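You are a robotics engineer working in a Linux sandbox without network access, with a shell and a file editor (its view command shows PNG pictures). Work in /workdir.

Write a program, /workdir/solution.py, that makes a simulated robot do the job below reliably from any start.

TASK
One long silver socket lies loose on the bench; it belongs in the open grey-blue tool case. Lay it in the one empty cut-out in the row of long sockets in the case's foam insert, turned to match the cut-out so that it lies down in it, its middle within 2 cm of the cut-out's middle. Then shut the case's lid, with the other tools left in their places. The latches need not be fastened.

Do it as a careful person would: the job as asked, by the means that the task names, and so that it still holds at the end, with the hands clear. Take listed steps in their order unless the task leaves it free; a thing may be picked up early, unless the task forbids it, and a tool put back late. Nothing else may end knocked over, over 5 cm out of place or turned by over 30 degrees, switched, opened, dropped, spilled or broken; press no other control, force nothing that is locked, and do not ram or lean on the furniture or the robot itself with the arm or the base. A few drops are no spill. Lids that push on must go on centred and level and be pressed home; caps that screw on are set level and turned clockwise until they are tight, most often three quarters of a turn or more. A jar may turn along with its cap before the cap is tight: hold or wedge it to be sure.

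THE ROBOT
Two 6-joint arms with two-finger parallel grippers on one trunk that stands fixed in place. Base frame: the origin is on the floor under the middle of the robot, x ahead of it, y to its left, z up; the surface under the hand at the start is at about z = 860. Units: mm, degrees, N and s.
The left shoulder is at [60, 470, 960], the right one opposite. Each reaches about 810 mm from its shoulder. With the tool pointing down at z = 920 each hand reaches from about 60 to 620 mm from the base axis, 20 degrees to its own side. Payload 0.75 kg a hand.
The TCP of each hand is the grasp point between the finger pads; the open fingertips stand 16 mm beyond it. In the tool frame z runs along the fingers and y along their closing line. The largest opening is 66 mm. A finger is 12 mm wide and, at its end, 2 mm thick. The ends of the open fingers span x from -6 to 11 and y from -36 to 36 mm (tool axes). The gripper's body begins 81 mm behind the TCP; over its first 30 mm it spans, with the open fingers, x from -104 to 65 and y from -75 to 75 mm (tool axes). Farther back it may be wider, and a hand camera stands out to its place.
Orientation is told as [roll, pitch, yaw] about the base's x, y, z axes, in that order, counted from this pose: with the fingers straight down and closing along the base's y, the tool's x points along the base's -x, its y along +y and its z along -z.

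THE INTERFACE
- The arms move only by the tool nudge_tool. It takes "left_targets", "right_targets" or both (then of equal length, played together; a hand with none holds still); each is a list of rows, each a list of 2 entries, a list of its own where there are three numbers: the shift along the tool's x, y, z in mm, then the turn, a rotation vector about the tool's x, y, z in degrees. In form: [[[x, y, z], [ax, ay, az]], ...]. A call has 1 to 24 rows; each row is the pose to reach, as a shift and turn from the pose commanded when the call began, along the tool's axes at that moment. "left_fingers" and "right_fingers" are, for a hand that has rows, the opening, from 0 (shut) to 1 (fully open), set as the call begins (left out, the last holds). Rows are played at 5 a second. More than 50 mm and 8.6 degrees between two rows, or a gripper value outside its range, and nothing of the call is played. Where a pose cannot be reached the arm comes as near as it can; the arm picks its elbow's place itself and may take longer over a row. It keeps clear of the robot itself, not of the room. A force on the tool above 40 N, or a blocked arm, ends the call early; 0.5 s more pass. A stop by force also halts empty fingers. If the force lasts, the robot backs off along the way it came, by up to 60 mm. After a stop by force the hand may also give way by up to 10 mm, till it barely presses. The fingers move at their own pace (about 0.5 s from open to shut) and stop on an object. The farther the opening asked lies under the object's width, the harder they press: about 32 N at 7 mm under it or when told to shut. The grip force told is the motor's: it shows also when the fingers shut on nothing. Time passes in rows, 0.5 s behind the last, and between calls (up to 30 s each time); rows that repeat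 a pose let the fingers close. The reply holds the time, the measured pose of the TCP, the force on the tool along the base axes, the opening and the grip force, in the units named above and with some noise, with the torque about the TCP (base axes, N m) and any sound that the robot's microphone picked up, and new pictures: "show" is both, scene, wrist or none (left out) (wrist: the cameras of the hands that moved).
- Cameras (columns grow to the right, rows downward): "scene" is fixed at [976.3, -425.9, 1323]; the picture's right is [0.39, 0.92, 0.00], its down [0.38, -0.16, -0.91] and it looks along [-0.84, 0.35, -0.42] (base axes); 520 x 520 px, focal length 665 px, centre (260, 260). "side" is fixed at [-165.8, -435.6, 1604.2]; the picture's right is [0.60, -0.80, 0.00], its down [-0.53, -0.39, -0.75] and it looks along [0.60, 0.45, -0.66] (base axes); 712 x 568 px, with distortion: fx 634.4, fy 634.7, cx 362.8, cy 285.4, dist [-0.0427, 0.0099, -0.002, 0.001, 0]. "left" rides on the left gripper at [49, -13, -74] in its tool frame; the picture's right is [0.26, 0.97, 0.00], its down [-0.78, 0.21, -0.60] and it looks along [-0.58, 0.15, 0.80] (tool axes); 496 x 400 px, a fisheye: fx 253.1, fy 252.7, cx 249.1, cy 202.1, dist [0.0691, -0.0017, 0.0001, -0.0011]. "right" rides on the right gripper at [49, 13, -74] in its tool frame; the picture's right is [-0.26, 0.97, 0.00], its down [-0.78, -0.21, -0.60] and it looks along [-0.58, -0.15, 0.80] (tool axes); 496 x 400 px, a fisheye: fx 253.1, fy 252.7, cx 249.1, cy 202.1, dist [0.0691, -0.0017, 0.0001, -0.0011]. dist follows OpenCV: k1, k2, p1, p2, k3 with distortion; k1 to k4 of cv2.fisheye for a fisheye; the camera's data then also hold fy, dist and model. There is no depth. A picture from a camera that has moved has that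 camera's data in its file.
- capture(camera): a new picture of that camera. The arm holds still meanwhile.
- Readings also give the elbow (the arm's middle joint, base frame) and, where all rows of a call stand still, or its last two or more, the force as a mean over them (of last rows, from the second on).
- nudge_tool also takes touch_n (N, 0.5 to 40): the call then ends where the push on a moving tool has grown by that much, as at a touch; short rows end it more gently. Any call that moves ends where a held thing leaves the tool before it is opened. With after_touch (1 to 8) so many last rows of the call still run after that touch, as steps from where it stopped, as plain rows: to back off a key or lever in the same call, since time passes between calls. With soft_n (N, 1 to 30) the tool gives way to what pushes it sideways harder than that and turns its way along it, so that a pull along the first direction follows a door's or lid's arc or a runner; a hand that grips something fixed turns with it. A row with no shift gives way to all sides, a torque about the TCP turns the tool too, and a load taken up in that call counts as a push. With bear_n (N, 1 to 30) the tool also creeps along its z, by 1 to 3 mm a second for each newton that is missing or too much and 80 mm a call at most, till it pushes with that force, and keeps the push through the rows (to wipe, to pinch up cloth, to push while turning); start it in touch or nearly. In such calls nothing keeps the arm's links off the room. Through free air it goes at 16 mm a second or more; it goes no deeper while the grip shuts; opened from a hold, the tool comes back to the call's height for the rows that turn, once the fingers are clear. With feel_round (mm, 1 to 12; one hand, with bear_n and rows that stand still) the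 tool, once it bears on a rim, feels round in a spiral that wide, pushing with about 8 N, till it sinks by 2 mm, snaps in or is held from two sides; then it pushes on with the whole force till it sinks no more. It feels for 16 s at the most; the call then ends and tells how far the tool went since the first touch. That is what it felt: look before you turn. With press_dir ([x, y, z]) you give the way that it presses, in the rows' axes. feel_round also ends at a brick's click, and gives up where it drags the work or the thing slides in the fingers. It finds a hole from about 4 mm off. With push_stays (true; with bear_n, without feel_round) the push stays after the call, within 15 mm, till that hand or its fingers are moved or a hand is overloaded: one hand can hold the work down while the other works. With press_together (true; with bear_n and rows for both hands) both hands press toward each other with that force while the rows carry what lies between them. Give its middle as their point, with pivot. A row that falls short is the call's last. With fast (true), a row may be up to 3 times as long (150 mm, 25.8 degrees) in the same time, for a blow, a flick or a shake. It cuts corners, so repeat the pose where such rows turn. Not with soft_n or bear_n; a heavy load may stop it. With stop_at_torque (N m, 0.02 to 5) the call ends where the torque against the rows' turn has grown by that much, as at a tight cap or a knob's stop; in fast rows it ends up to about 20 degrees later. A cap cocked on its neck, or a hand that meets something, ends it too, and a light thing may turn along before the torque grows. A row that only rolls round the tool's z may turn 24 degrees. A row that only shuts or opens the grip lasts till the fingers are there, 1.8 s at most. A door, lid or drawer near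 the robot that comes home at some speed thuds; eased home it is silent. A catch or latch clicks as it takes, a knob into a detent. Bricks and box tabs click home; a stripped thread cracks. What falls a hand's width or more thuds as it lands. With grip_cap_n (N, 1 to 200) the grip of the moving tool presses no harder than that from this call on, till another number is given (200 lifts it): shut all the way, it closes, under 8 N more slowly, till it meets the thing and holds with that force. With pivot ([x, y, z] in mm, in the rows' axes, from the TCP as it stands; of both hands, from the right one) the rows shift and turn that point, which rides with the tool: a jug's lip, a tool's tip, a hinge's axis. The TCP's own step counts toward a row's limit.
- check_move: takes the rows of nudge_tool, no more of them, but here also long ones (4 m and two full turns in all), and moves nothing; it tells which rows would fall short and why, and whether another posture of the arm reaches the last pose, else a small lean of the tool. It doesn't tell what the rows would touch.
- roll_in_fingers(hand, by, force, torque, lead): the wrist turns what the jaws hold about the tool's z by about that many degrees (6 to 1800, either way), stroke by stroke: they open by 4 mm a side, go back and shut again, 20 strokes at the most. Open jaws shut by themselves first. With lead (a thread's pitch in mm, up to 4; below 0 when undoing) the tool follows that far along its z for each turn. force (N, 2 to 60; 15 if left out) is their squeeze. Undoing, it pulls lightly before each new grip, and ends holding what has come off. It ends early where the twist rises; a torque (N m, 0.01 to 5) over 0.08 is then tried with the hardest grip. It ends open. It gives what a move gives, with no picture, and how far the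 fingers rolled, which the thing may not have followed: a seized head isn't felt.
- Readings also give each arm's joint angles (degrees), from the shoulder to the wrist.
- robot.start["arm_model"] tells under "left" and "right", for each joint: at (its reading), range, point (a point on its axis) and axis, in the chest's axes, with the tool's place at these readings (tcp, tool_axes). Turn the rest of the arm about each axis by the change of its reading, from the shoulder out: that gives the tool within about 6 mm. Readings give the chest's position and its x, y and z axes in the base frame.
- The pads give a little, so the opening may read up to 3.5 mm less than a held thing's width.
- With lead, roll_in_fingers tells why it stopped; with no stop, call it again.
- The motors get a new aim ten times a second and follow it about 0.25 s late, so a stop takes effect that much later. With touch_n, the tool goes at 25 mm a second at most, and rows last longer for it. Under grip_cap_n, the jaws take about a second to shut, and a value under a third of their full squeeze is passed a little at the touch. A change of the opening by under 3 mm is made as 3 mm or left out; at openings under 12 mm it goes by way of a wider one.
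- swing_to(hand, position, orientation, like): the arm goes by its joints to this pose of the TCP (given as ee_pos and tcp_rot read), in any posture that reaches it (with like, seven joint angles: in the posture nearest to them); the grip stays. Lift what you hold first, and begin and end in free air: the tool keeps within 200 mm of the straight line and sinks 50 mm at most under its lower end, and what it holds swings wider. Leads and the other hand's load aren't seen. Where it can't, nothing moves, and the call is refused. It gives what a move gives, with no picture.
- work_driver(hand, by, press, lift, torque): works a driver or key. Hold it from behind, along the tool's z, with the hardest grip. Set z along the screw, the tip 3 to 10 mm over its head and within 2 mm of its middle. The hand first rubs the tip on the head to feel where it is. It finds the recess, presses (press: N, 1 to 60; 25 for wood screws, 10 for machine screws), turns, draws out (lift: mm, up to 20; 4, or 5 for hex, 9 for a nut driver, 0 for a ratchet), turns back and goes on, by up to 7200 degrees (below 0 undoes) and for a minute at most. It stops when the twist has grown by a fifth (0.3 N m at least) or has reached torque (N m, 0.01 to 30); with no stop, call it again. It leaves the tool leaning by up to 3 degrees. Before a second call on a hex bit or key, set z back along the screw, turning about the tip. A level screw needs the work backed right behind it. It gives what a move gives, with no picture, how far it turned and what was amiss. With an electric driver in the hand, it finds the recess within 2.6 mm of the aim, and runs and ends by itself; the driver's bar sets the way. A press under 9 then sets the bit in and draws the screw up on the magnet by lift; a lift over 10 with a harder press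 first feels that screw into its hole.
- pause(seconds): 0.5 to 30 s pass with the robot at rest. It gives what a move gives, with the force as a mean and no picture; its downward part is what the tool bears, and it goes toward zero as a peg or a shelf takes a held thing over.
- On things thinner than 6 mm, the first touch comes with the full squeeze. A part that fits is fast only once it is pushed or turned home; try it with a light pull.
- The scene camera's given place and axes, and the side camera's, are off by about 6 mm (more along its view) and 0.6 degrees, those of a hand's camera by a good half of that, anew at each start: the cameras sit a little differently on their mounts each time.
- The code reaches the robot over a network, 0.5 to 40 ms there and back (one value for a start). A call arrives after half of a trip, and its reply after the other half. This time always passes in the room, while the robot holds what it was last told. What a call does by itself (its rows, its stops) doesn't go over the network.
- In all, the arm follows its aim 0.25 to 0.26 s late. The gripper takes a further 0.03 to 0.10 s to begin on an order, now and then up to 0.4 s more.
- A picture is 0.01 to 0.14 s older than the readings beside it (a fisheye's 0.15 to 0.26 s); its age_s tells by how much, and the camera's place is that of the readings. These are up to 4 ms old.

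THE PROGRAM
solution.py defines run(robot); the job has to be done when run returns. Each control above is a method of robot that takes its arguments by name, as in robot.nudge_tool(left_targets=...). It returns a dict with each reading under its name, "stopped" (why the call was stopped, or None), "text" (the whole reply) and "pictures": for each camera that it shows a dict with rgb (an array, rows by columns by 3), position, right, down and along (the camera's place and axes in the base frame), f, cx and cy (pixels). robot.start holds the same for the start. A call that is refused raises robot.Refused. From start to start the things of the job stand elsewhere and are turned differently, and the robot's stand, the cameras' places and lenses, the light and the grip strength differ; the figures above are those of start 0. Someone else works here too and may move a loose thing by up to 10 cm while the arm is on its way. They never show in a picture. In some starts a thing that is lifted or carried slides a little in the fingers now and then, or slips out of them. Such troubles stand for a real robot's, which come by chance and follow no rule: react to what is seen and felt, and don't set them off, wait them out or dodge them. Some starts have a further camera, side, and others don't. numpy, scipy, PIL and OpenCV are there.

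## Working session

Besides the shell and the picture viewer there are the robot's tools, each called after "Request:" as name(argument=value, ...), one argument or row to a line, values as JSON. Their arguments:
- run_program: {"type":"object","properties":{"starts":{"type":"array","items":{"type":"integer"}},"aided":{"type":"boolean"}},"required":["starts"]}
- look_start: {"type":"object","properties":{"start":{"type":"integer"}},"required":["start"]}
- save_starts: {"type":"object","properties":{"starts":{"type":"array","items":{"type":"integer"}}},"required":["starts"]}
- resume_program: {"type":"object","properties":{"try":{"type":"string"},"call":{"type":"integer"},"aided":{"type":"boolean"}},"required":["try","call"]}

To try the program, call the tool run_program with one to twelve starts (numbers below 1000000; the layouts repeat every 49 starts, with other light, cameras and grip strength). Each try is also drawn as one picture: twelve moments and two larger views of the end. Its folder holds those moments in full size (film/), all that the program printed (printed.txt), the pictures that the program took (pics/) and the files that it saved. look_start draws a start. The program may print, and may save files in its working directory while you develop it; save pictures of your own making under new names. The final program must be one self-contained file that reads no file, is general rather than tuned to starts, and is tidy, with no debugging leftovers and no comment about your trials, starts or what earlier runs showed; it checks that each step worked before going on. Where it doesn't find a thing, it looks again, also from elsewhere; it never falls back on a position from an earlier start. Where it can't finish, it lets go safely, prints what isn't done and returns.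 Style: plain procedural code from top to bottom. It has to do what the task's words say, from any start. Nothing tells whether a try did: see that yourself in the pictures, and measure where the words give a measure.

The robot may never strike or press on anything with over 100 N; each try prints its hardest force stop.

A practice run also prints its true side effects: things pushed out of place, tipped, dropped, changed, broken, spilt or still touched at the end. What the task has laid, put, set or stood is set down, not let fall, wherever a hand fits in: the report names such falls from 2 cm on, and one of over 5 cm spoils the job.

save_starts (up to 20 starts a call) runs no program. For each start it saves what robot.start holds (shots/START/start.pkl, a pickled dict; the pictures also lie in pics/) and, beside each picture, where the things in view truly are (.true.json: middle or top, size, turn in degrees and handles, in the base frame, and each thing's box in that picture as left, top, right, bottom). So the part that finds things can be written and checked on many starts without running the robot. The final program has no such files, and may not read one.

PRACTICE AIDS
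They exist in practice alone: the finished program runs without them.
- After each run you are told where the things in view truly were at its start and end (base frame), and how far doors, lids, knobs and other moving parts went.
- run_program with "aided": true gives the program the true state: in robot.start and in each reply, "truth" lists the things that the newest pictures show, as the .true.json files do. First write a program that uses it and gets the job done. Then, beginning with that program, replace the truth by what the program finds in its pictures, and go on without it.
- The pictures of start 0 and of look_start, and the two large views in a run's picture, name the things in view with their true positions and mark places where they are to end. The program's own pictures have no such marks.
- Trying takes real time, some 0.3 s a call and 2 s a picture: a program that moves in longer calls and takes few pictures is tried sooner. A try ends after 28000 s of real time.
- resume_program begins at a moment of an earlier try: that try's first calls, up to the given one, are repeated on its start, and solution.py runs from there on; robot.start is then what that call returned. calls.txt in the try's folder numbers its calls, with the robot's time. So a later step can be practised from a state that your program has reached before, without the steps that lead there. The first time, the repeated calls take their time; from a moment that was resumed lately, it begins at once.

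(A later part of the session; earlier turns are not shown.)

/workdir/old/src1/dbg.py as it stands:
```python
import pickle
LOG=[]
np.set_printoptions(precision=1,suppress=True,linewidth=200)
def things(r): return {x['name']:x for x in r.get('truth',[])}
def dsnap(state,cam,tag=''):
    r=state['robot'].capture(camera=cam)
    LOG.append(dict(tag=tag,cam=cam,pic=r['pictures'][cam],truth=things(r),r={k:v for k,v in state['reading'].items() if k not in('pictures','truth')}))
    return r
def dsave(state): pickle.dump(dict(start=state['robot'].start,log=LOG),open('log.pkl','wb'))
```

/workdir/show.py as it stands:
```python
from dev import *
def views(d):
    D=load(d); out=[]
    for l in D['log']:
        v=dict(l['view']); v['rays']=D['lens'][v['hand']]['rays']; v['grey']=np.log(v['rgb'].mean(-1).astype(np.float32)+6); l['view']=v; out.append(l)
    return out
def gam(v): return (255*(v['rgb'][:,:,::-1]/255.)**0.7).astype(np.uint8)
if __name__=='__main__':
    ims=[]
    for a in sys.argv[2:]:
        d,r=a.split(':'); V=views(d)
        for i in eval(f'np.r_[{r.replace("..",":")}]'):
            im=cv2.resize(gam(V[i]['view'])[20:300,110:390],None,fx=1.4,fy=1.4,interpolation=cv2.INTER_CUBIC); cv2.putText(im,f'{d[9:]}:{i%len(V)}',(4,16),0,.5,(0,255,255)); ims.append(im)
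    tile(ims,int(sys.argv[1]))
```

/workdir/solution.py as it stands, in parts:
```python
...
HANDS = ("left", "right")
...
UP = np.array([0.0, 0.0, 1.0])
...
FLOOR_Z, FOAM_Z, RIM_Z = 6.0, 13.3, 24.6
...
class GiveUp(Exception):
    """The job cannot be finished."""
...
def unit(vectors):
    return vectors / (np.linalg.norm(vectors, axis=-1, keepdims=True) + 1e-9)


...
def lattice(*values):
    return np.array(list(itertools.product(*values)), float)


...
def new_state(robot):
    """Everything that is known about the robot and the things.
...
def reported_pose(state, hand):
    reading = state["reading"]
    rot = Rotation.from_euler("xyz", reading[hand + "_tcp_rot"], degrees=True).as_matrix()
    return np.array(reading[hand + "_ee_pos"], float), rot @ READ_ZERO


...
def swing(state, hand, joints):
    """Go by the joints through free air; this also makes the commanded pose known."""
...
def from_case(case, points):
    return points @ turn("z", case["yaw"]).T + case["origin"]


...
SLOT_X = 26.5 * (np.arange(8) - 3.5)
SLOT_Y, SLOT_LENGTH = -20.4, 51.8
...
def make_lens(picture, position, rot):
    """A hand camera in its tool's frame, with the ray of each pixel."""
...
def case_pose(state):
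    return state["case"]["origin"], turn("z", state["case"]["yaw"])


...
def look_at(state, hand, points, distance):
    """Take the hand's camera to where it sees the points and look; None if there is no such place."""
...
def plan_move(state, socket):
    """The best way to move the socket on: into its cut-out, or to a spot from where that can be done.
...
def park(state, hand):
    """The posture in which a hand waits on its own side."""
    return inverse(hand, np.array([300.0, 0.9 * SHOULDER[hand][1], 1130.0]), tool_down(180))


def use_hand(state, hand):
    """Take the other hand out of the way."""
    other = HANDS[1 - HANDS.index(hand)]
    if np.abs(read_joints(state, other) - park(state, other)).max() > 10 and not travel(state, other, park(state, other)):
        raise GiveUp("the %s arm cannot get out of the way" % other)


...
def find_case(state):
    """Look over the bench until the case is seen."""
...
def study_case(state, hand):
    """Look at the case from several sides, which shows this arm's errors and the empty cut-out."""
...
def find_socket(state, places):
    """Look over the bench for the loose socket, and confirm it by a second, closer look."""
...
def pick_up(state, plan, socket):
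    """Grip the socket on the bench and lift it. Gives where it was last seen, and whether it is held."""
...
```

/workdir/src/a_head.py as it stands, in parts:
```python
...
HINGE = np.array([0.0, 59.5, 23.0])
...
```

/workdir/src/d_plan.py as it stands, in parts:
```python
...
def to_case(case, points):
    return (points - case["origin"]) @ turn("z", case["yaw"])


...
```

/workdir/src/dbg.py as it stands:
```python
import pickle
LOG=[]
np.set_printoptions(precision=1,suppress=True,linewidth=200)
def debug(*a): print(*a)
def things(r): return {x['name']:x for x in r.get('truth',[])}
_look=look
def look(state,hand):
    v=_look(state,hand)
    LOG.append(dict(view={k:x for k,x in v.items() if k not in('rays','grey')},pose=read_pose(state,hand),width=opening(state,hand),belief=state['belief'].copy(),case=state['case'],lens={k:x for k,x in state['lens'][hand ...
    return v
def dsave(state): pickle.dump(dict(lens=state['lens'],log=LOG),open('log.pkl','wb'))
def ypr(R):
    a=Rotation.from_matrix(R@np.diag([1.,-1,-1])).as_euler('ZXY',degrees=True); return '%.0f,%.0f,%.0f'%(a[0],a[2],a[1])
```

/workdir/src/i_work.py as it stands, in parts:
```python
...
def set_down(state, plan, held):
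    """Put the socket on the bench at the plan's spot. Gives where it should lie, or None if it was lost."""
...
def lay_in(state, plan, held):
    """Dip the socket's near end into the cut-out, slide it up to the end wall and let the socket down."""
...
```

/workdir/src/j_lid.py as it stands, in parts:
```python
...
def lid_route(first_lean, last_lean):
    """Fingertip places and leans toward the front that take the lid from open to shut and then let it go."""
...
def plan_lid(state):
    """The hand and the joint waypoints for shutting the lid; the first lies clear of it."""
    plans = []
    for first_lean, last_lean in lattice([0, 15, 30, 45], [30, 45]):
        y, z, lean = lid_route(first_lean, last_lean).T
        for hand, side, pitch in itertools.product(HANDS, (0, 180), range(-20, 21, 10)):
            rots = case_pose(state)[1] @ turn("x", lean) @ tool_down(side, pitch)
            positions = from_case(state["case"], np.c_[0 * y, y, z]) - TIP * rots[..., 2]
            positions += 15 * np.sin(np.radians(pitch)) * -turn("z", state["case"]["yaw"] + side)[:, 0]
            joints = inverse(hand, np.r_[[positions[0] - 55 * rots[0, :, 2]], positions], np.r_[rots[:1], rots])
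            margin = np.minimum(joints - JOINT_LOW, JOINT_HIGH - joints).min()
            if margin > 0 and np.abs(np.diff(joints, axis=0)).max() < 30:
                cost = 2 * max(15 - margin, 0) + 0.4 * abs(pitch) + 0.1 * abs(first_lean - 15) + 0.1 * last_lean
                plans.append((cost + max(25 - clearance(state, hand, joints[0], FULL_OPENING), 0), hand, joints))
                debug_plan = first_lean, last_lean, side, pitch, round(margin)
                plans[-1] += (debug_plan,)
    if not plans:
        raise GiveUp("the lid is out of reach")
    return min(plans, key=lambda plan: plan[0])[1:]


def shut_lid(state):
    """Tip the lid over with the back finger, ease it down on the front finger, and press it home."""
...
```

View /workdir/start0/pics/000_scene.png

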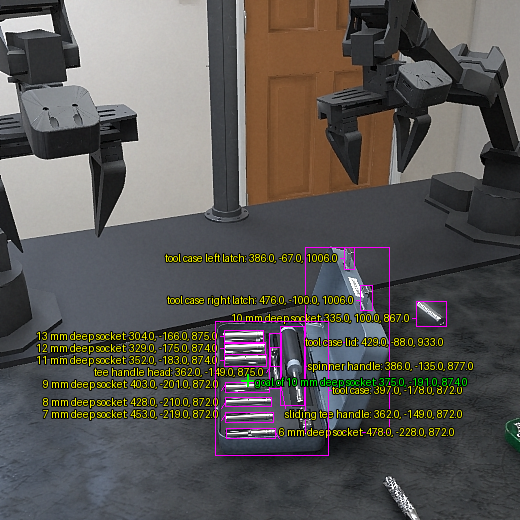

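```bash
cd /workdir && ls runs runs/007_start22 && cat runs/007_start22/printed.txt | head -50; cat summ.py; cat t9.py t14.py; cat last.sh
```

```text
runs:
003_start0
004_start0
005_start5
005_start7
006_start1
006_start16
006_start21
006_start30
006_start9
007_start22
007_start7

runs/007_start22:
calls.txt
film
film.png
log.pkl
pics
printed.txt
solution.py
sight right False 3 0.84 0.69 [ 317.8 -147.4  871.3] [  5.    2.2 -94.1]
sight right True 3 0.85 1.0 [ 308.  -178.6  857.3] [ -0.6  -2.7 -94.4]
sight right True 3 0.84 1.0 [ 310.9 -180.5  851.8] [ -2.2  -2.6 -93.1]
sight left True 3 0.84 1.0 [ 334.3 -156.5  852.4] [  5.5  -2.1 -97.4]
sight left True 3 0.82 0.94 [ 310.8 -158.   857. ] [  0.5   0.6 -95.5]
sight left True 3 0.78 0.94 [ 312.7 -165.2  861. ] [ -0.5  -0.9 -95.4]
[   0.4    0.     0.    -3.7   -0.1   -2.3    3.1    0.1   -2.8    0.1    0.7   -0.6   -1.     1.6    1.5   -2.     3.     1.1  312.  -164.   -95.7] {'left': 3, 'right': 3}
edge 0.1 176.0
socket left [(0.84, array([ 593.9, -185. ,  868.7]), -5), (0.9, array([328.7,  42.4, 858.5]), 1)]
socket left [(0.83, array([329.7,  44.5, 865.3]), 0), (0.83, array([329.7,  44.5, 865.9]), 0)]
right 15.313251770947852 None 0,-10,10 -6,0,0 edge 228.0
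socket right [(0.93, array([333.2,  44.6, 865. ]), -1), (0.93, array([333.1,  44.6, 865. ]), -1)]
socket right [(0.87, array([334.3,  43.4, 865.4]), -2), (0.87, array([334.2,  43.4, 865.5]), -2)]
feel 3.0 [ 0.1  0.2 -0.9] [3.7, 8.7, 11.5]
feel 6.0 [ 0.2  0.3 -0.9] [4.6, 12.0, 16.6]
pick at [-0.3 -0.4  1.9]
width 13.3
feel 3.0 [ 0.2  0.8 -3.4] [0.8, 2.6, 6.8]
feel 6.0 [ 0.3 -0.5 -6.4] [0.4, 1.8, 6.3]
feel 9.0 [ 0.4 -0.2 -7.4] [2.3, 1.7, 8.7]
feel 12.0 [ 1.1  0.4 -9.8] [2.6, 1.5, 9.4]
feel 15.0 [  1.3   0.3 -10.2] [2.7, 2.3, 16.6]
import json,glob,pickle,sys,os
import numpy as np
def truth(s):
    T={}
    for f in glob.glob(f'shots/{s}/pics/*.true.json'):
        for t in json.load(open(f))['things']:
            T[t['name']]=t
    return T
if __name__=='__main__':
  for s in sorted(int(x) for x in os.listdir('shots')):
    T=truth(s); st=pickle.load(open(f'shots/{s}/start.pkl','rb'))
    if 'tool case' not in T: print(s,T.get('tool case lid'),T.get('10 mm deep socket'),list(T)); continue
    c=T['tool case']; l=T['tool case lid']
    socks={k:v for k,v in T.items() if 'deep socket' in k}
    loose=[(k,v) for k,v in socks.items() if np.hypot(*(np.array(v['centre'][:2])-c['centre'][:2]))>110]
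    print(s,'case',c['centre'],c['yaw'],c['size'],'lid',l['now'],l['shut_open'],'n',len(socks),[(k[:5],v['centre'],v['yaw'],v['size'][0]) for k,v in loose], 'L',st['left_ee_pos'],'R',st['right_ee_pos'],list(st['pictures']).count('side'))
    oth=[k for k in T if 'deep socket' not in k and k not in ('tool case','tool case lid','tool case foam','tool case left latch','tool case right latch','spinner handle','tee handle head','sliding tee handle')]
    if oth: print('    ',oth)
from dev import *
from summ import truth
class R: start=None
for s in map(int,sys.argv[1:]) if sys.argv[1:] else range(35):
    T=truth(s); T=T if isinstance(T,dict) else {x['name']:x for x in T}
    c=T.get('tool case',{'centre':[332,-163],'yaw':-101})
    st=new_state(R); st['case']={'origin':np.array([*c['centre'][:2],860.]),'yaw':c['yaw']}; st['empty']=3
    m=np.array(T['10 mm deep socket']['centre']); st['edge']=m[0]-110; y=0; out=f"{s} c{c['centre'][:2]} {c['yaw']:.0f} s{m[:2]}"; t=time.time()
    for k in range(3):
        p=plan_move(st,(m,turn('z',y)))
        if p['spot'] is None:
            out+=f" => {p['hand'][0]} c{p['cost']:.0f} {ypr(p['take'])} > {ypr(p['leave'])} {'lid' if abs(wrap(heading(p['leave'][:,0])-c['yaw']-90))<45 else 'front'}"; break
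        out+=f" -> {p['hand'][0]}{'E' if p['endwise'] else ''} c{p['cost']:.0f} {ypr(p['take'])} > {p['spot'][:2]} {ypr(p['leave'])}"
        m=p['spot']; y=float(ypr(p['leave']).split(',')[0])-90*p['endwise']
    print(out.replace('.0','').replace('.',''),'%.0fs'%(time.time()-t))
from dev import *
from summ import truth
class R: start=None
print(lid_route(15,30).T)
o=''
for s in range(35):
    T=truth(s); T=T if isinstance(T,dict) else {x['name']:x for x in T}
    c=T.get('tool case',{'centre':[332,-163],'yaw':-101})
    st=new_state(R); st['case']={'origin':np.array([*c['centre'][:2],860.]),'yaw':c['yaw']}; st['empty']=3
    try: h,j,i=plan_lid(st); o+=f"{s}{h[0]} {[int(x) for x in i]} c{clearance(st,h,j[0],66):.0f}; "
    except GiveUp: o+=f'{s} NONE; '
print(o)
ls -d /workdir/runs/* | sort | tail -${1:-1}
```

```bash
cd /workdir && cat > exp6.py <<'EOF'
def run(robot):
    state=new_state(robot)
    try:
        for hand in HANDS:
            state["lens"][hand]=make_lens(robot.start["pictures"][hand],*reported_pose(state,hand))
        for hand in HANDS: swing(state,hand,park(state,hand))
        find_case(state)
        for hand in HANDS[::-1]: study_case(state,hand)
        places=[(310,120),(420,120),(350,280)]
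        socket=None
        for attempt in range(6):
            socket=socket or find_socket(state,places)
            if not socket: raise GiveUp('no socket')
            plan=plan_move(state,socket); hand=plan['hand']
            debug('PLAN',hand,round(plan['cost']),plan['endwise'],plan['spot'],ypr(plan['take']),ypr(plan['leave']),'edge',state['edge'])
            socket,held=pick_up(state,plan,socket)
            if not held: continue
            if plan['spot'] is not None:
                socket=set_down(state,plan,held); places.insert(0,plan['spot'][:2]); continue
            ok=lay_in(state,plan,held); debug('laid',ok)
            break
        pts=from_case(state['case'],lattice(SLOT_X[3]+np.array([-45,0,45]),SLOT_Y+np.array([-30,0,30]),[FOAM_Z]))
        u=case_pose(state)[1][:,0]
        for sides in ([unit(UP+.55*u),unit(UP-.55*u)],[UP]):
            debug(len(LOG),'inspect',bool(look_at(state,hand,pts,190,sides)))
        debug('shut',shut_lid(state))
        for hand in HANDS: use_hand(state,hand)
        debug('time',state['reading']['time_s'])
    finally: dsave(state)
EOF
sed -i 's/^def debug(\*a): print(\*a)/QUIET=("sight","edge")\ndef debug(*a):\n    if not (isinstance(a[0],str) and a[0] in QUIET): print(*a)/' src/dbg.py
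sed -i 's/positions\[0\] - 55 \* rots/positions[0] - 75 * rots/' src/j_lid.py
python t14.py | tail -1
cat src/[a-z]_*.py src/dbg.py exp6.py > solution.py
```

```text
0r [45, 30, 180, 0, 16] c37; 1r [45, 30, 180, -20, 16] c31; 2r [45, 30, 0, 0, 27] c37; 3r [45, 30, 0, 0, 17] c37; 4r [30, 30, 0, 0, 19] c20; 5r [45, 30, 0, -20, 16] c31; 6r [45, 30, 0, 10, 14] c35; 7r [45, 30, 0, 10, 16] c35; 8r [45, 30, 180, -20, 19] c31; 9r [45, 30, 180, 0, 18] c37; 10r [0, 30, 0, 0, 5] c26; 11r [45, 30, 180, 0, 23] c37; 12r [30, 30, 0, 0, 16] c20; 13r [0, 30, 0, 0, 32] c26; 14r [45, 30, 0, 0, 41] c37; 15r [0, 30, 0, 0, 23] c26; 16r [45, 30, 0, 20, 14] c31; 17r [0, 30, 0, 0, 34] c26; 18r [45, 30, 0, -10, 16] c35; 19r [45, 30, 0, 0, 30] c37; 20l [45, 30, 0, 0, 21] c37; 21r [45, 30, 0, 0, 36] c37; 22r [45, 30, 0, 0, 34] c37; 23r [15, 30, 0, 0, 18] c19; 24r [45, 30, 0, 0, 37] c37; 25r [45, 30, 180, 0, 36] c37; 26r [45, 30, 180, 10, 15] c35; 27r [45, 30, 0, -20, 19] c31; 28r [45, 30, 0, 0, 15] c37; 29r [45, 30, 0, 0, 14] c37; 30r [45, 30, 0, 0, 29] c37; 31r [45, 30, 0, 0, 22] c37; 32r [45, 30, 0, 0, 34] c37; 33r [0, 30, 0, 0, 19] c26; 34r [0, 30, 0, 0, 26] c26; 
```

Request:
run_program(
  starts=[22,0],
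)

```text
start 22: the program ran to its end; ended at 140 s after 84 calls; force stops 0; side effects: none; picture: runs/008_start22/film.png
truly, at the start (base frame, mm): 10 mm deep socket middle [335.0, 50.0, 867.0], turned -90.0 degrees; tool case foam top [322.0, -160.0, 874.0], turned -95.0 degrees; tool case lid middle [415.0, -169.0, 933.0], turned to 105.0 degrees (shut 0.0, open 105.0); tool case right latch middle [415.0, -217.0, 1006.0], turned to 80.0 degrees (shut 0.0, open 80.0); tool case left latch middle [424.0, -122.0, 1006.0], turned to 80.0 degrees (shut 0.0, open 80.0); 13 mm deep socket middle [308.0, -66.0, 875.0], turned -95.0 degrees; 12 mm deep socket middle [306.0, -93.0, 874.0], turned -96.0 degrees; 11 mm deep socket middle [304.0, -117.0, 874.0], turned -95.0 degrees; spinner handle middle [359.0, -138.0, 877.0], turned 175.0 degrees; tee handle head middle [339.0, -119.0, 875.0], slid to -0.0 (shut 0.0, open 47.0); sliding tee handle middle [339.0, -119.0, 872.0], turned -95.0 degrees; 6 mm deep socket middle [291.0, -250.0, 872.0], turned -95.0 degrees; 9 mm deep socket middle [299.0, -171.0, 872.0], turned -96.0 degrees; universal joint tip middle [350.0, -252.0, 872.0], turned to 0.0 degrees (shut 0.0, open 40.0); tool case middle [320.0, -160.0, 872.0], turned -95.0 degrees; universal joint cross middle [351.0, -242.0, 872.0], turned to 0.0 degrees (shut 0.0, open 40.0)
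truly, at the end (base frame, mm): 10 mm deep socket middle [301.0, -146.0, 873.0], turned -95.0 degrees; tool case foam top [322.0, -161.0, 874.0], turned -95.0 degrees; tool case lid middle [322.0, -161.0, 904.0], turned to -0.0 degrees (shut 0.0, open 105.0); tool case right latch middle [246.0, -202.0, 890.0], turned to 79.6 degrees (shut 0.0, open 80.0); tool case middle [320.0, -161.0, 872.0], turned -95.0 degrees; parts tray middle [550.0, 335.0, 870.0], turned -94.0 degrees; 11 mm deep socket middle [303.0, -119.0, 874.0], turned -95.0 degrees; tool case left latch middle [255.0, -106.0, 890.0], turned to 79.6 degrees (shut 0.0, open 80.0); tee handle head middle [339.0, -119.0, 875.0], slid to -0.0 (shut 0.0, open 47.0); sliding tee handle middle [339.0, -119.0, 872.0], turned -95.0 degrees; spinner handle middle [359.0, -138.0, 877.0], turned 175.0 degrees; 12 mm deep socket middle [306.0, -93.0, 874.0], turned -96.0 degrees; stop bracket middle [640.0, 477.0, 885.0], turned -90.0 degrees; microfibre cloth middle [620.0, -611.0, 866.0], its own corners [[508.0, -532.0, 863.0], [534.0, -705.0, 863.0], [731.0, -688.0, 864.0], [706.0, -503.0, 863.0]], 95% lying open; 13 mm deep socket middle [308.0, -67.0, 875.0], turned -95.0 degrees
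truly, parts that move: tool case lid turns from 0 (shut) to 105 (open) degrees: 105 at the start, -0 to 105 on the way, -0 at the end; tool case right latch turns from 0 (shut) to 80 (open) degrees: 80 at the start, 79.6 to 80 on the way, 79.6 at the end; tool case left latch turns from 0 (shut) to 80 (open) degrees: 80 at the start, 79.6 to 80 on the way, 79.6 at the end; tee handle head slides from 0 (shut) to 47 (open) mm: -0 at the start, -0 to -0 on the way, -0 at the end; universal joint tip turns from 0 (shut) to 40 (open) degrees: 0 at the start, 0 to 0 on the way, 0 at the end; universal joint cross turns from 0 (shut) to 40 (open) degrees: 0 at the start, 0 to 0 on the way, -0 at the end; breaker bar head turns from 0 (shut) to 90 (open) degrees: -0 at the start, -0 to -0 on the way, -0 at the end; ratchet drive square turns from 0 (shut) to 360 (open) degrees: -0 at the start, -0 to -0 on the way, -0 at the end
socket left [(0.93, array([327.7,  44.9, 867. ]), 1), (0.78, array([ 597.5, -186.1,  867. ]), 175)]
socket left [(0.79, array([330.4,  44.6, 867. ]), 0), (0.79, array([330.3,  44.6, 867. ]), 0)]
PLAN right 15 False None -0,-10,10 -6,0,0 edge 228.0
socket right [(0.89, array([334.2,  44.1, 867. ]), -1), (0.89, array([334.2,  44.1, 867. ]), -1)]
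socket right [(0.84, array([335.1,  44.1, 867. ]), -1), (0.84, array([335.1,  44.1, 867. ]), -1)]
touch 11.2 of 17.5 [-10.8, -22.6, 7.2]
gripped 13.3 [-0.2  1.7  9.1]
held 0.41 [-0.1 -0.6  9.2] [ 0.  -0.4  0.2]
case 0.78 [-0.5  3.6 -1.5] [-0.6 -0.6 -0.5]
dip 9.2 move [  0.4   0.5 -27. ]
held 0.53 [-0.1 -1.3  9.3] [ 0.  -0.9  0.3]
case 0.73 [-1.   4.2 -1.3] [-0.8 -0.6 -0.5]
dip 8.4 move [ 0.8  0.4 -7.3]
held 0.76 [ 0.8 -0.5  9.3] [-0.   0.1 -0.3]
case 0.72 [-0.4  4.6 -1. ] [-0.7 -0.8 -0.7]
dip 8.4 move [-0.2 -0.5  0.2]
touch 7.3 of 14.0 [3.0, 3.4, 22.1]
down [-0.8  2.1 -7.4]
slid [-0.2  7.4 -7.8] [-11.2, -12.3, 0.7]
laid True
16 inspect True
17 inspect True
lid right (np.float64(0.0), np.float64(30.0), 0, 0, 17)
-96,-45,-20
touch 4.3 of 10.5 [4.5, 6.8, 17.1]
lid gap 1.1720747742112962
shut True
time 139.8

start 0: the program ran to its end; ended at 173 s after 102 calls; force stops 0; side effects: none; picture: runs/008_start0/film.png
truly, at the start (base frame, mm): 10 mm deep socket middle [335.0, 100.0, 867.0], turned -90.0 degrees; tool case foam top [398.0, -176.0, 874.0], turned -20.0 degrees; tool case lid middle [429.0, -88.0, 933.0], turned to 105.0 degrees (shut 0.0, open 105.0); tool case left latch middle [386.0, -67.0, 1006.0], turned to 80.0 degrees (shut 0.0, open 80.0); tool case right latch middle [476.0, -100.0, 1006.0], turned to 80.0 degrees (shut 0.0, open 80.0); spinner handle middle [386.0, -135.0, 877.0], turned -109.0 degrees; tee handle head middle [362.0, -149.0, 875.0], slid to -0.0 (shut 0.0, open 47.0); 13 mm deep socket middle [304.0, -166.0, 875.0], turned -20.0 degrees; sliding tee handle middle [362.0, -149.0, 872.0], turned -20.0 degrees; 12 mm deep socket middle [329.0, -175.0, 874.0], turned -20.0 degrees; 7 mm deep socket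 middle [453.0, -219.0, 872.0], turned -19.0 degrees; 6 mm deep socket middle [478.0, -228.0, 872.0], turned -19.0 degrees; 8 mm deep socket middle [428.0, -210.0, 872.0], turned -20.0 degrees; 9 mm deep socket middle [403.0, -201.0, 872.0], turned -20.0 degrees; 11 mm deep socket middle [352.0, -183.0, 874.0], turned -20.0 degrees; tool case middle [397.0, -178.0, 872.0], turned -20.0 degrees
truly, at the end (base frame, mm): 10 mm deep socket middle [381.0, -188.0, 873.0], turned -19.0 degrees; tool case foam top [401.0, -172.0, 874.0], turned -19.0 degrees; tool case lid middle [431.0, -84.0, 933.0], turned to 105.0 degrees (shut 0.0, open 105.0); 9 mm deep socket middle [406.0, -197.0, 872.0], turned -19.0 degrees; 11 mm deep socket middle [355.0, -180.0, 874.0], turned -18.0 degrees; 8 mm deep socket middle [431.0, -206.0, 872.0], turned -19.0 degrees; 12 mm deep socket middle [332.0, -172.0, 874.0], turned -19.0 degrees; parts tray middle [550.0, 385.0, 870.0], turned -94.0 degrees; 7 mm deep socket middle [457.0, -214.0, 872.0], turned -18.0 degrees; 13 mm deep socket middle [307.0, -164.0, 875.0], turned -19.0 degrees; 6 mm deep socket middle [482.0, -223.0, 872.0], turned -18.0 degrees; tool case middle [401.0, -174.0, 872.0], turned -19.0 degrees; tee handle head middle [365.0, -145.0, 875.0], slid to -0.0 (shut 0.0, open 47.0); sliding tee handle middle [365.0, -145.0, 872.0], turned -19.0 degrees; tool case left latch middle [387.0, -64.0, 1006.0], turned to 80.0 degrees (shut 0.0, open 80.0); tool case right latch middle [478.0, -94.0, 1006.0], turned to 80.0 degrees (shut 0.0, open 80.0)
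truly, parts that move: tool case lid turns from 0 (shut) to 105 (open) degrees: 105 at the start, 105 to 105 on the way, 105 at the end; tool case left latch turns from 0 (shut) to 80 (open) degrees: 80 at the start, 80 to 80 on the way, 80 at the end; tool case right latch turns from 0 (shut) to 80 (open) degrees: 80 at the start, 80 to 80 on the way, 80 at the end; tee handle head slides from 0 (shut) to 47 (open) mm: -0 at the start, -0 to -0 on the way, -0 at the end; universal joint cross turns from 0 (shut) to 40 (open) degrees: 0 at the start, 0 to 0 on the way, -0 at the end; universal joint tip turns from 0 (shut) to 40 (open) degrees: 0 at the start, 0 to 0 on the way, -0 at the end; breaker bar head turns from 0 (shut) to 90 (open) degrees: -0 at the start, -0 to -0 on the way, -0 at the end; ratchet drive square turns from 0 (shut) to 360 (open) degrees: -0 at the start, -0 to -0 on the way, -0 at the end
socket left []
socket left [(0.74, array([ 219.8, -159.8,  867. ]), 88), (0.75, array([230. , 286.2, 867. ]), 88), (0.91, array([324.7,  96.7, 867. ]), 0)]
socket left [(0.83, array([325.9,  98.2, 867. ]), 0), (0.83, array([325.8,  98.2, 867. ]), 0)]
PLAN right 40 False None 0,-30,10 70,-20,0 edge 224.0
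socket right [(0.91, array([328.3,  96.2, 867. ]), -2), (0.91, array([328.3,  96.2, 867. ]), -2)]
socket right [(0.91, array([327.7,  96.3, 867. ]), -1), (0.91, array([327.7,  96.3, 867. ]), -1)]
touch 7.6 of 14.0 [-10.3, -24.4, 5.9]
gripped 13.3 [ 0.7  2.3 12.5]
held 0.43 [-0.4 -1.2 12.1] [-0.  -0.5  0.3]
case 0.69 [ 3.5  7.8 -1.7] [-0.2  1.3  0.2]
dip 8.5 move [  4.9  20.1 -20.8]
held 0.38 [ 0.1 -1.  12.4] [-0.  -0.1 -0. ]
case 0.65 [ 2.9  8.3 -1. ] [-0.5  1.1  0.3]
dip 8.5 move [-2.3  0.9 -6.4]
held 0.38 [ 0.1 -0.7 12.3] [-0.  -0.1 -0.1]
case 0.65 [ 2.9  8.3 -0.9] [-0.2  1.1  0.2]
dip 8.5 move [-0.4 -0.9 -0.7]
touch 8.5 of 14.0 [1.2, 0.4, 11.1]
down [-0.4  1.9 -9.1]
slid [ 1.2  8.4 -9.6] [-12.5, -11.1, 0.1]
laid True
17 inspect True
18 inspect True
lid right (np.float64(45.0), np.float64(30.0), 180, 0, 15)
160,-45,-20
lid gap -22.447512308110618
shut False
time 173.3
```

View /workdir/runs/008_start0/film.png

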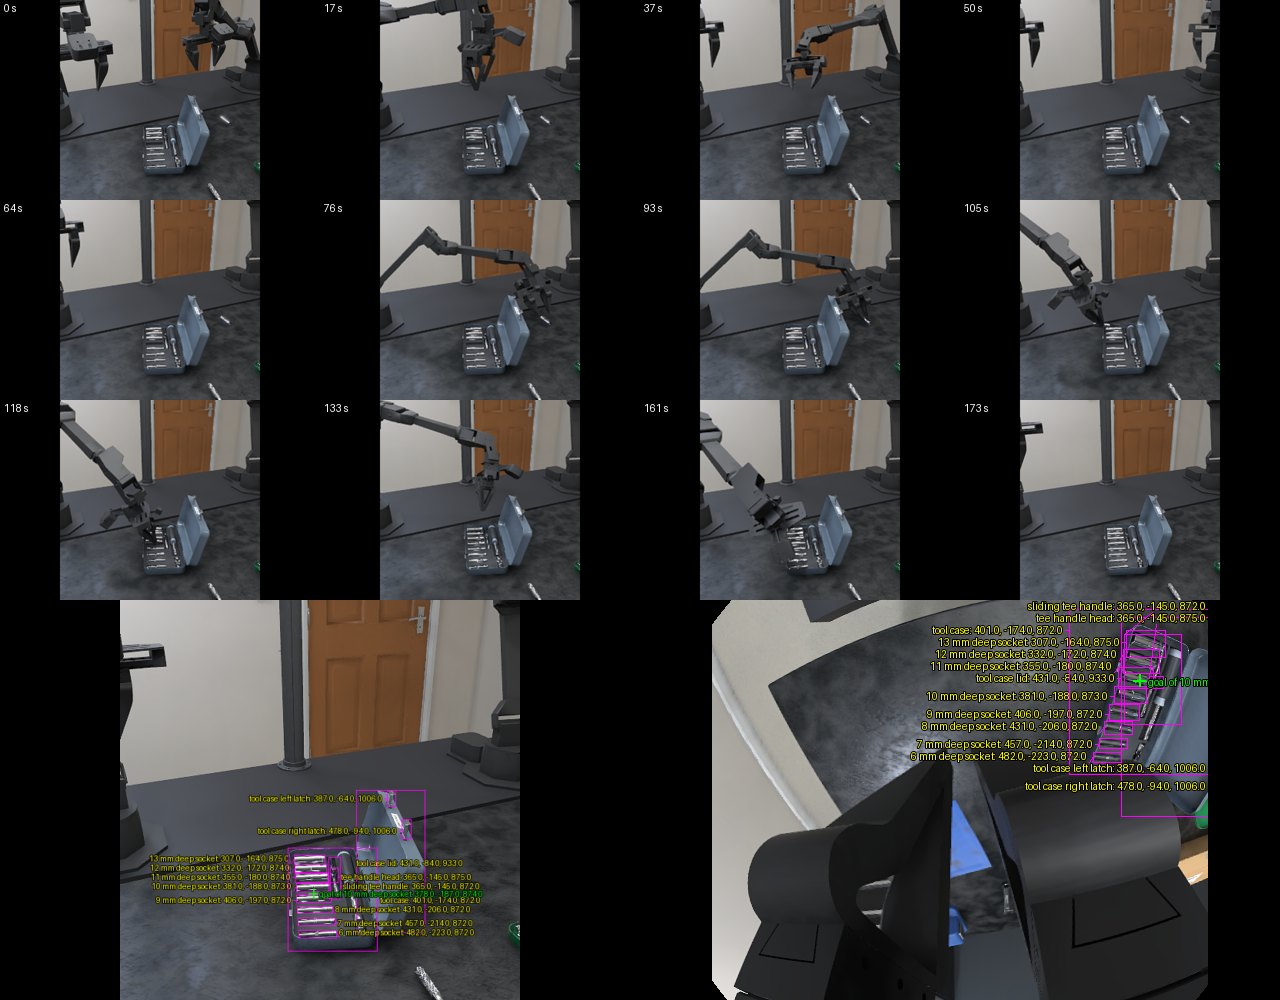

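```bash
cd /workdir && tail -22 runs/008_start0/calls.txt | cut -c1-220; ls runs/008_start0/film runs/008_start0/pics | head -70; python show.py 4 008_start0:11..21 008_start22:-2,-1
```

```text
81 139.2 s capture
82 140.7 s nudge_tool
83 143.8 s nudge_tool
84 145.7 s nudge_tool
85 145.8 s capture
86 151.1 s nudge_tool
87 154.6 s nudge_tool
88 154.7 s capture
89 156.0 s nudge_tool
90 157.5 s nudge_tool
91 160.5 s nudge_tool
92 161.7 s nudge_tool
93 162.6 s nudge_tool
94 163.5 s nudge_tool
95 164.4 s nudge_tool
96 165.4 s nudge_tool
97 166.3 s nudge_tool
98 167.2 s nudge_tool
99 168.2 s nudge_tool
100 169.1 s nudge_tool
101 170.8 s nudge_tool
102 173.3 s nudge_tool
runs/008_start0/film:
00_0s.png
01_17s.png
02_37s.png
03_50s.png
04_64s.png
05_76s.png
06_93s.png
07_105s.png
08_118s.png
09_133s.png
10_161s.png
11_173s.png

runs/008_start0/pics:
000_left.json
000_left.png
000_right.json
000_right.png
000_scene.json
000_scene.png
000_side.json
000_side.png
005_right.json
005_right.png
007_right.json
007_right.png
011_right.json
011_right.png
015_left.json
015_left.png
021_left.json
021_left.png
024_left.json
024_left.png
026_left.json
026_left.png
029_left.json
029_left.png
033_left.json
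033_left.png
040_right.json
040_right.png
048_right.json
048_right.png
070_right.json
070_right.png
072_right.json
072_right.png
080_right.json
080_right.png
088_right.json
088_right.png
090_right.json
090_right.png
092_right.json
092_right.png
098_right.json
098_right.png
101_right.json
101_right.png
106_right.json
106_right.png
110_right.json
110_right.png
```

View /workdir/v/a.png

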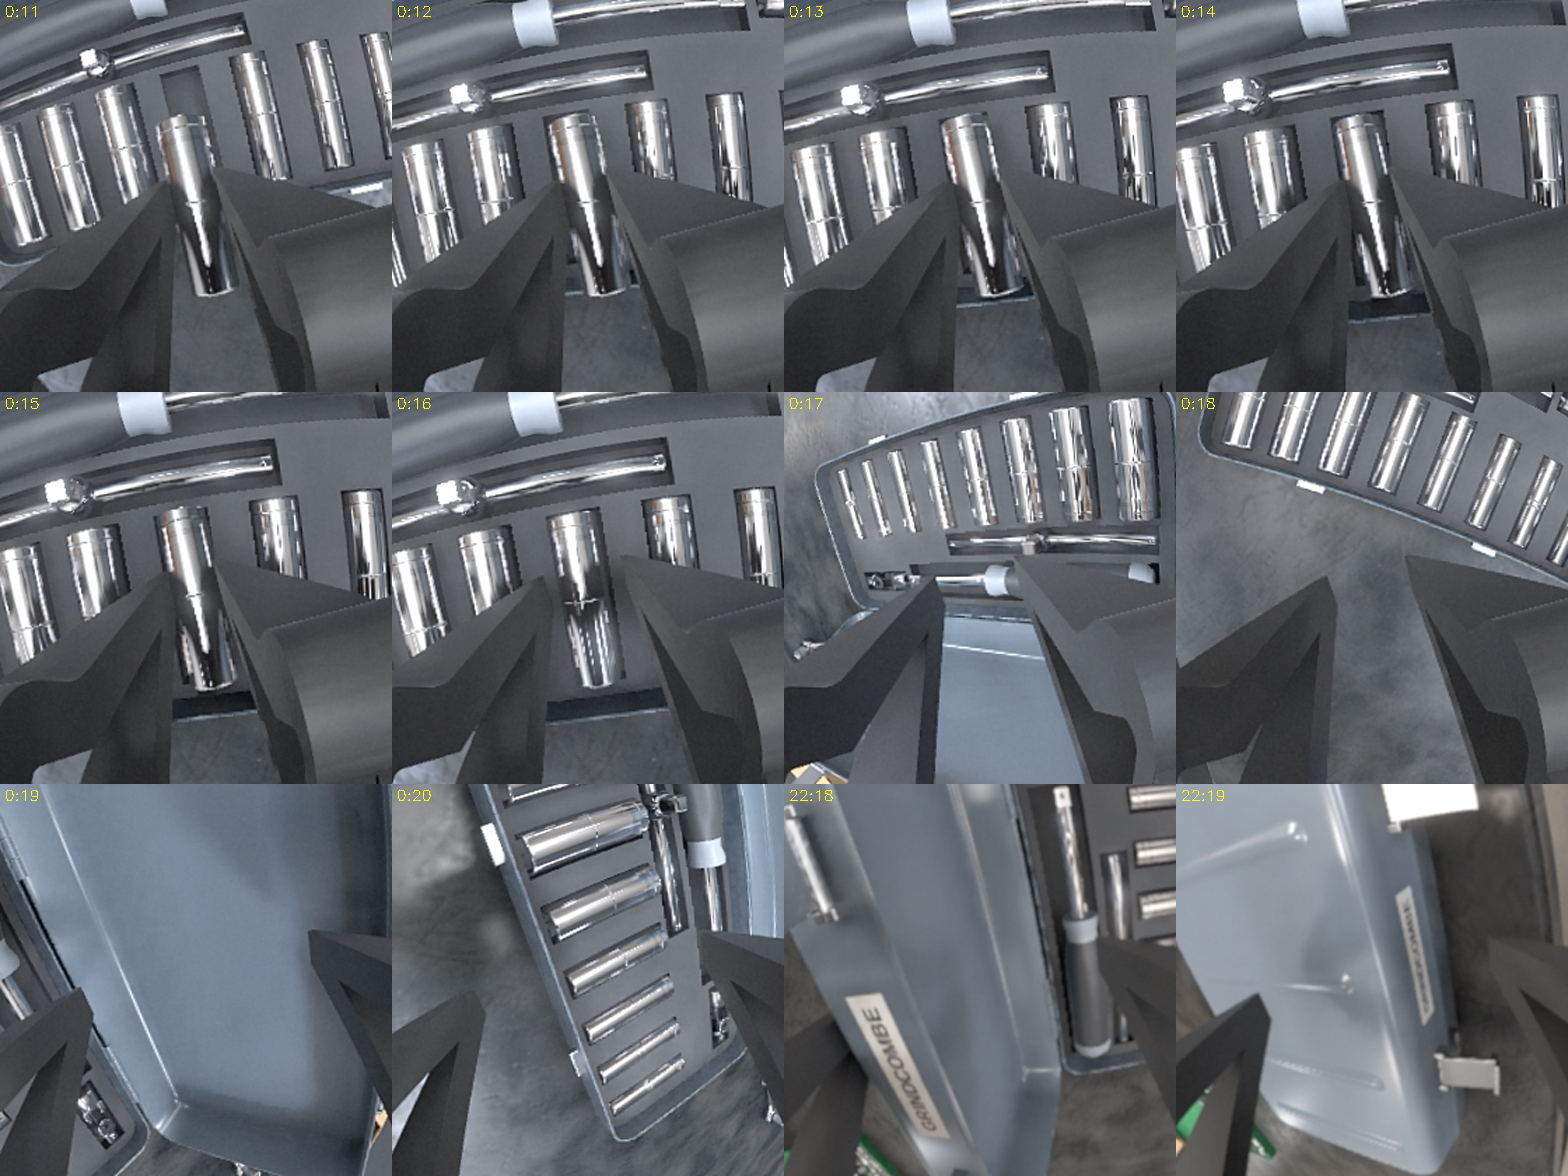

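```bash
cd /workdir && cat > t15.py <<'EOF'
from show import *
for d in sys.argv[1:]:
    V=views(d)
    for l in V[-2:]:
        p,R=l['pose']; c=l['case']
        tips=np.array([[0,-33,16],[0,33,16.]])@R.T+p
        loc=to_case(c,tips)-HINGE
        print(d,c,ypr(R),'tips',loc.tolist().__repr__()[:0],loc,np.linalg.norm(loc[:,1:],axis=1),np.degrees(np.arctan2(loc[:,2],-loc[:,1])))
print(lid_route(45,30).T)
print(lid_route(0,30).T)
EOF
python t15.py 008_start0 008_start22
```

```text
008_start0 {'origin': array([ 383.8, -180.6,  860. ]), 'yaw': np.float64(-19.723536632816213)} 161,0,-45 tips  [[ 0.3  3.8 38. ]
 [-0.  50.5 84.7]] [38.2 98.6] [ 95.8 120.8]
008_start0 {'origin': array([ 383.8, -180.6,  860. ]), 'yaw': np.float64(-19.723536632816213)} 160,-0,-30 tips  [[  -1.3 -127.2   11.4]
 [  -1.2  -70.2   44.6]] [127.7  83.1] [ 5.1 32.4]
008_start22 {'origin': array([ 312.3, -163.7,  860. ]), 'yaw': np.float64(-95.71846505203843)} -96,-0,-0 tips  [[-0.5 61.  74.4]
 [-0.4 -5.  74.9]] [96.3 75.1] [129.3  86.2]
008_start22 {'origin': array([ 312.3, -163.7,  860. ]), 'yaw': np.float64(-95.71846505203843)} -96,-1,30 tips  [[   1.3  -71.9   40.8]
 [   1.5 -129.2    8.1]] [ 82.6 129.5] [29.6  3.6]
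[[ 85.5  79.5  71.5  61.5  49.5  37.5  23.5   9.5   3.5  -2.5  -6.5  -8.5 -18.4 -27.4 -39.4]
 [ 83.   87.   91.   95.   99.  101.  103.   99.   87.   77.   65.   53.   52.1  49.1  49.1]
 [ 45.   43.5  41.3  39.2  37.1  35.   32.8  30.7  30.   30.   30.   30.   30.   30.   30. ]]
[[ 87.5  77.5  65.5  55.5  43.5  31.5  19.5  11.5   3.5  -2.5  -6.5  -8.5 -18.4 -27.4 -39.4]
 [ 99.  105.  109.  109.  111.  109.  105.   97.   87.   77.   65.   53.   52.1  49.1  49.1]
 [  0.    3.1   7.3  11.6  15.8  20.1  24.3  28.6  30.   30.   30.   30.   30.   30.   30. ]]
```

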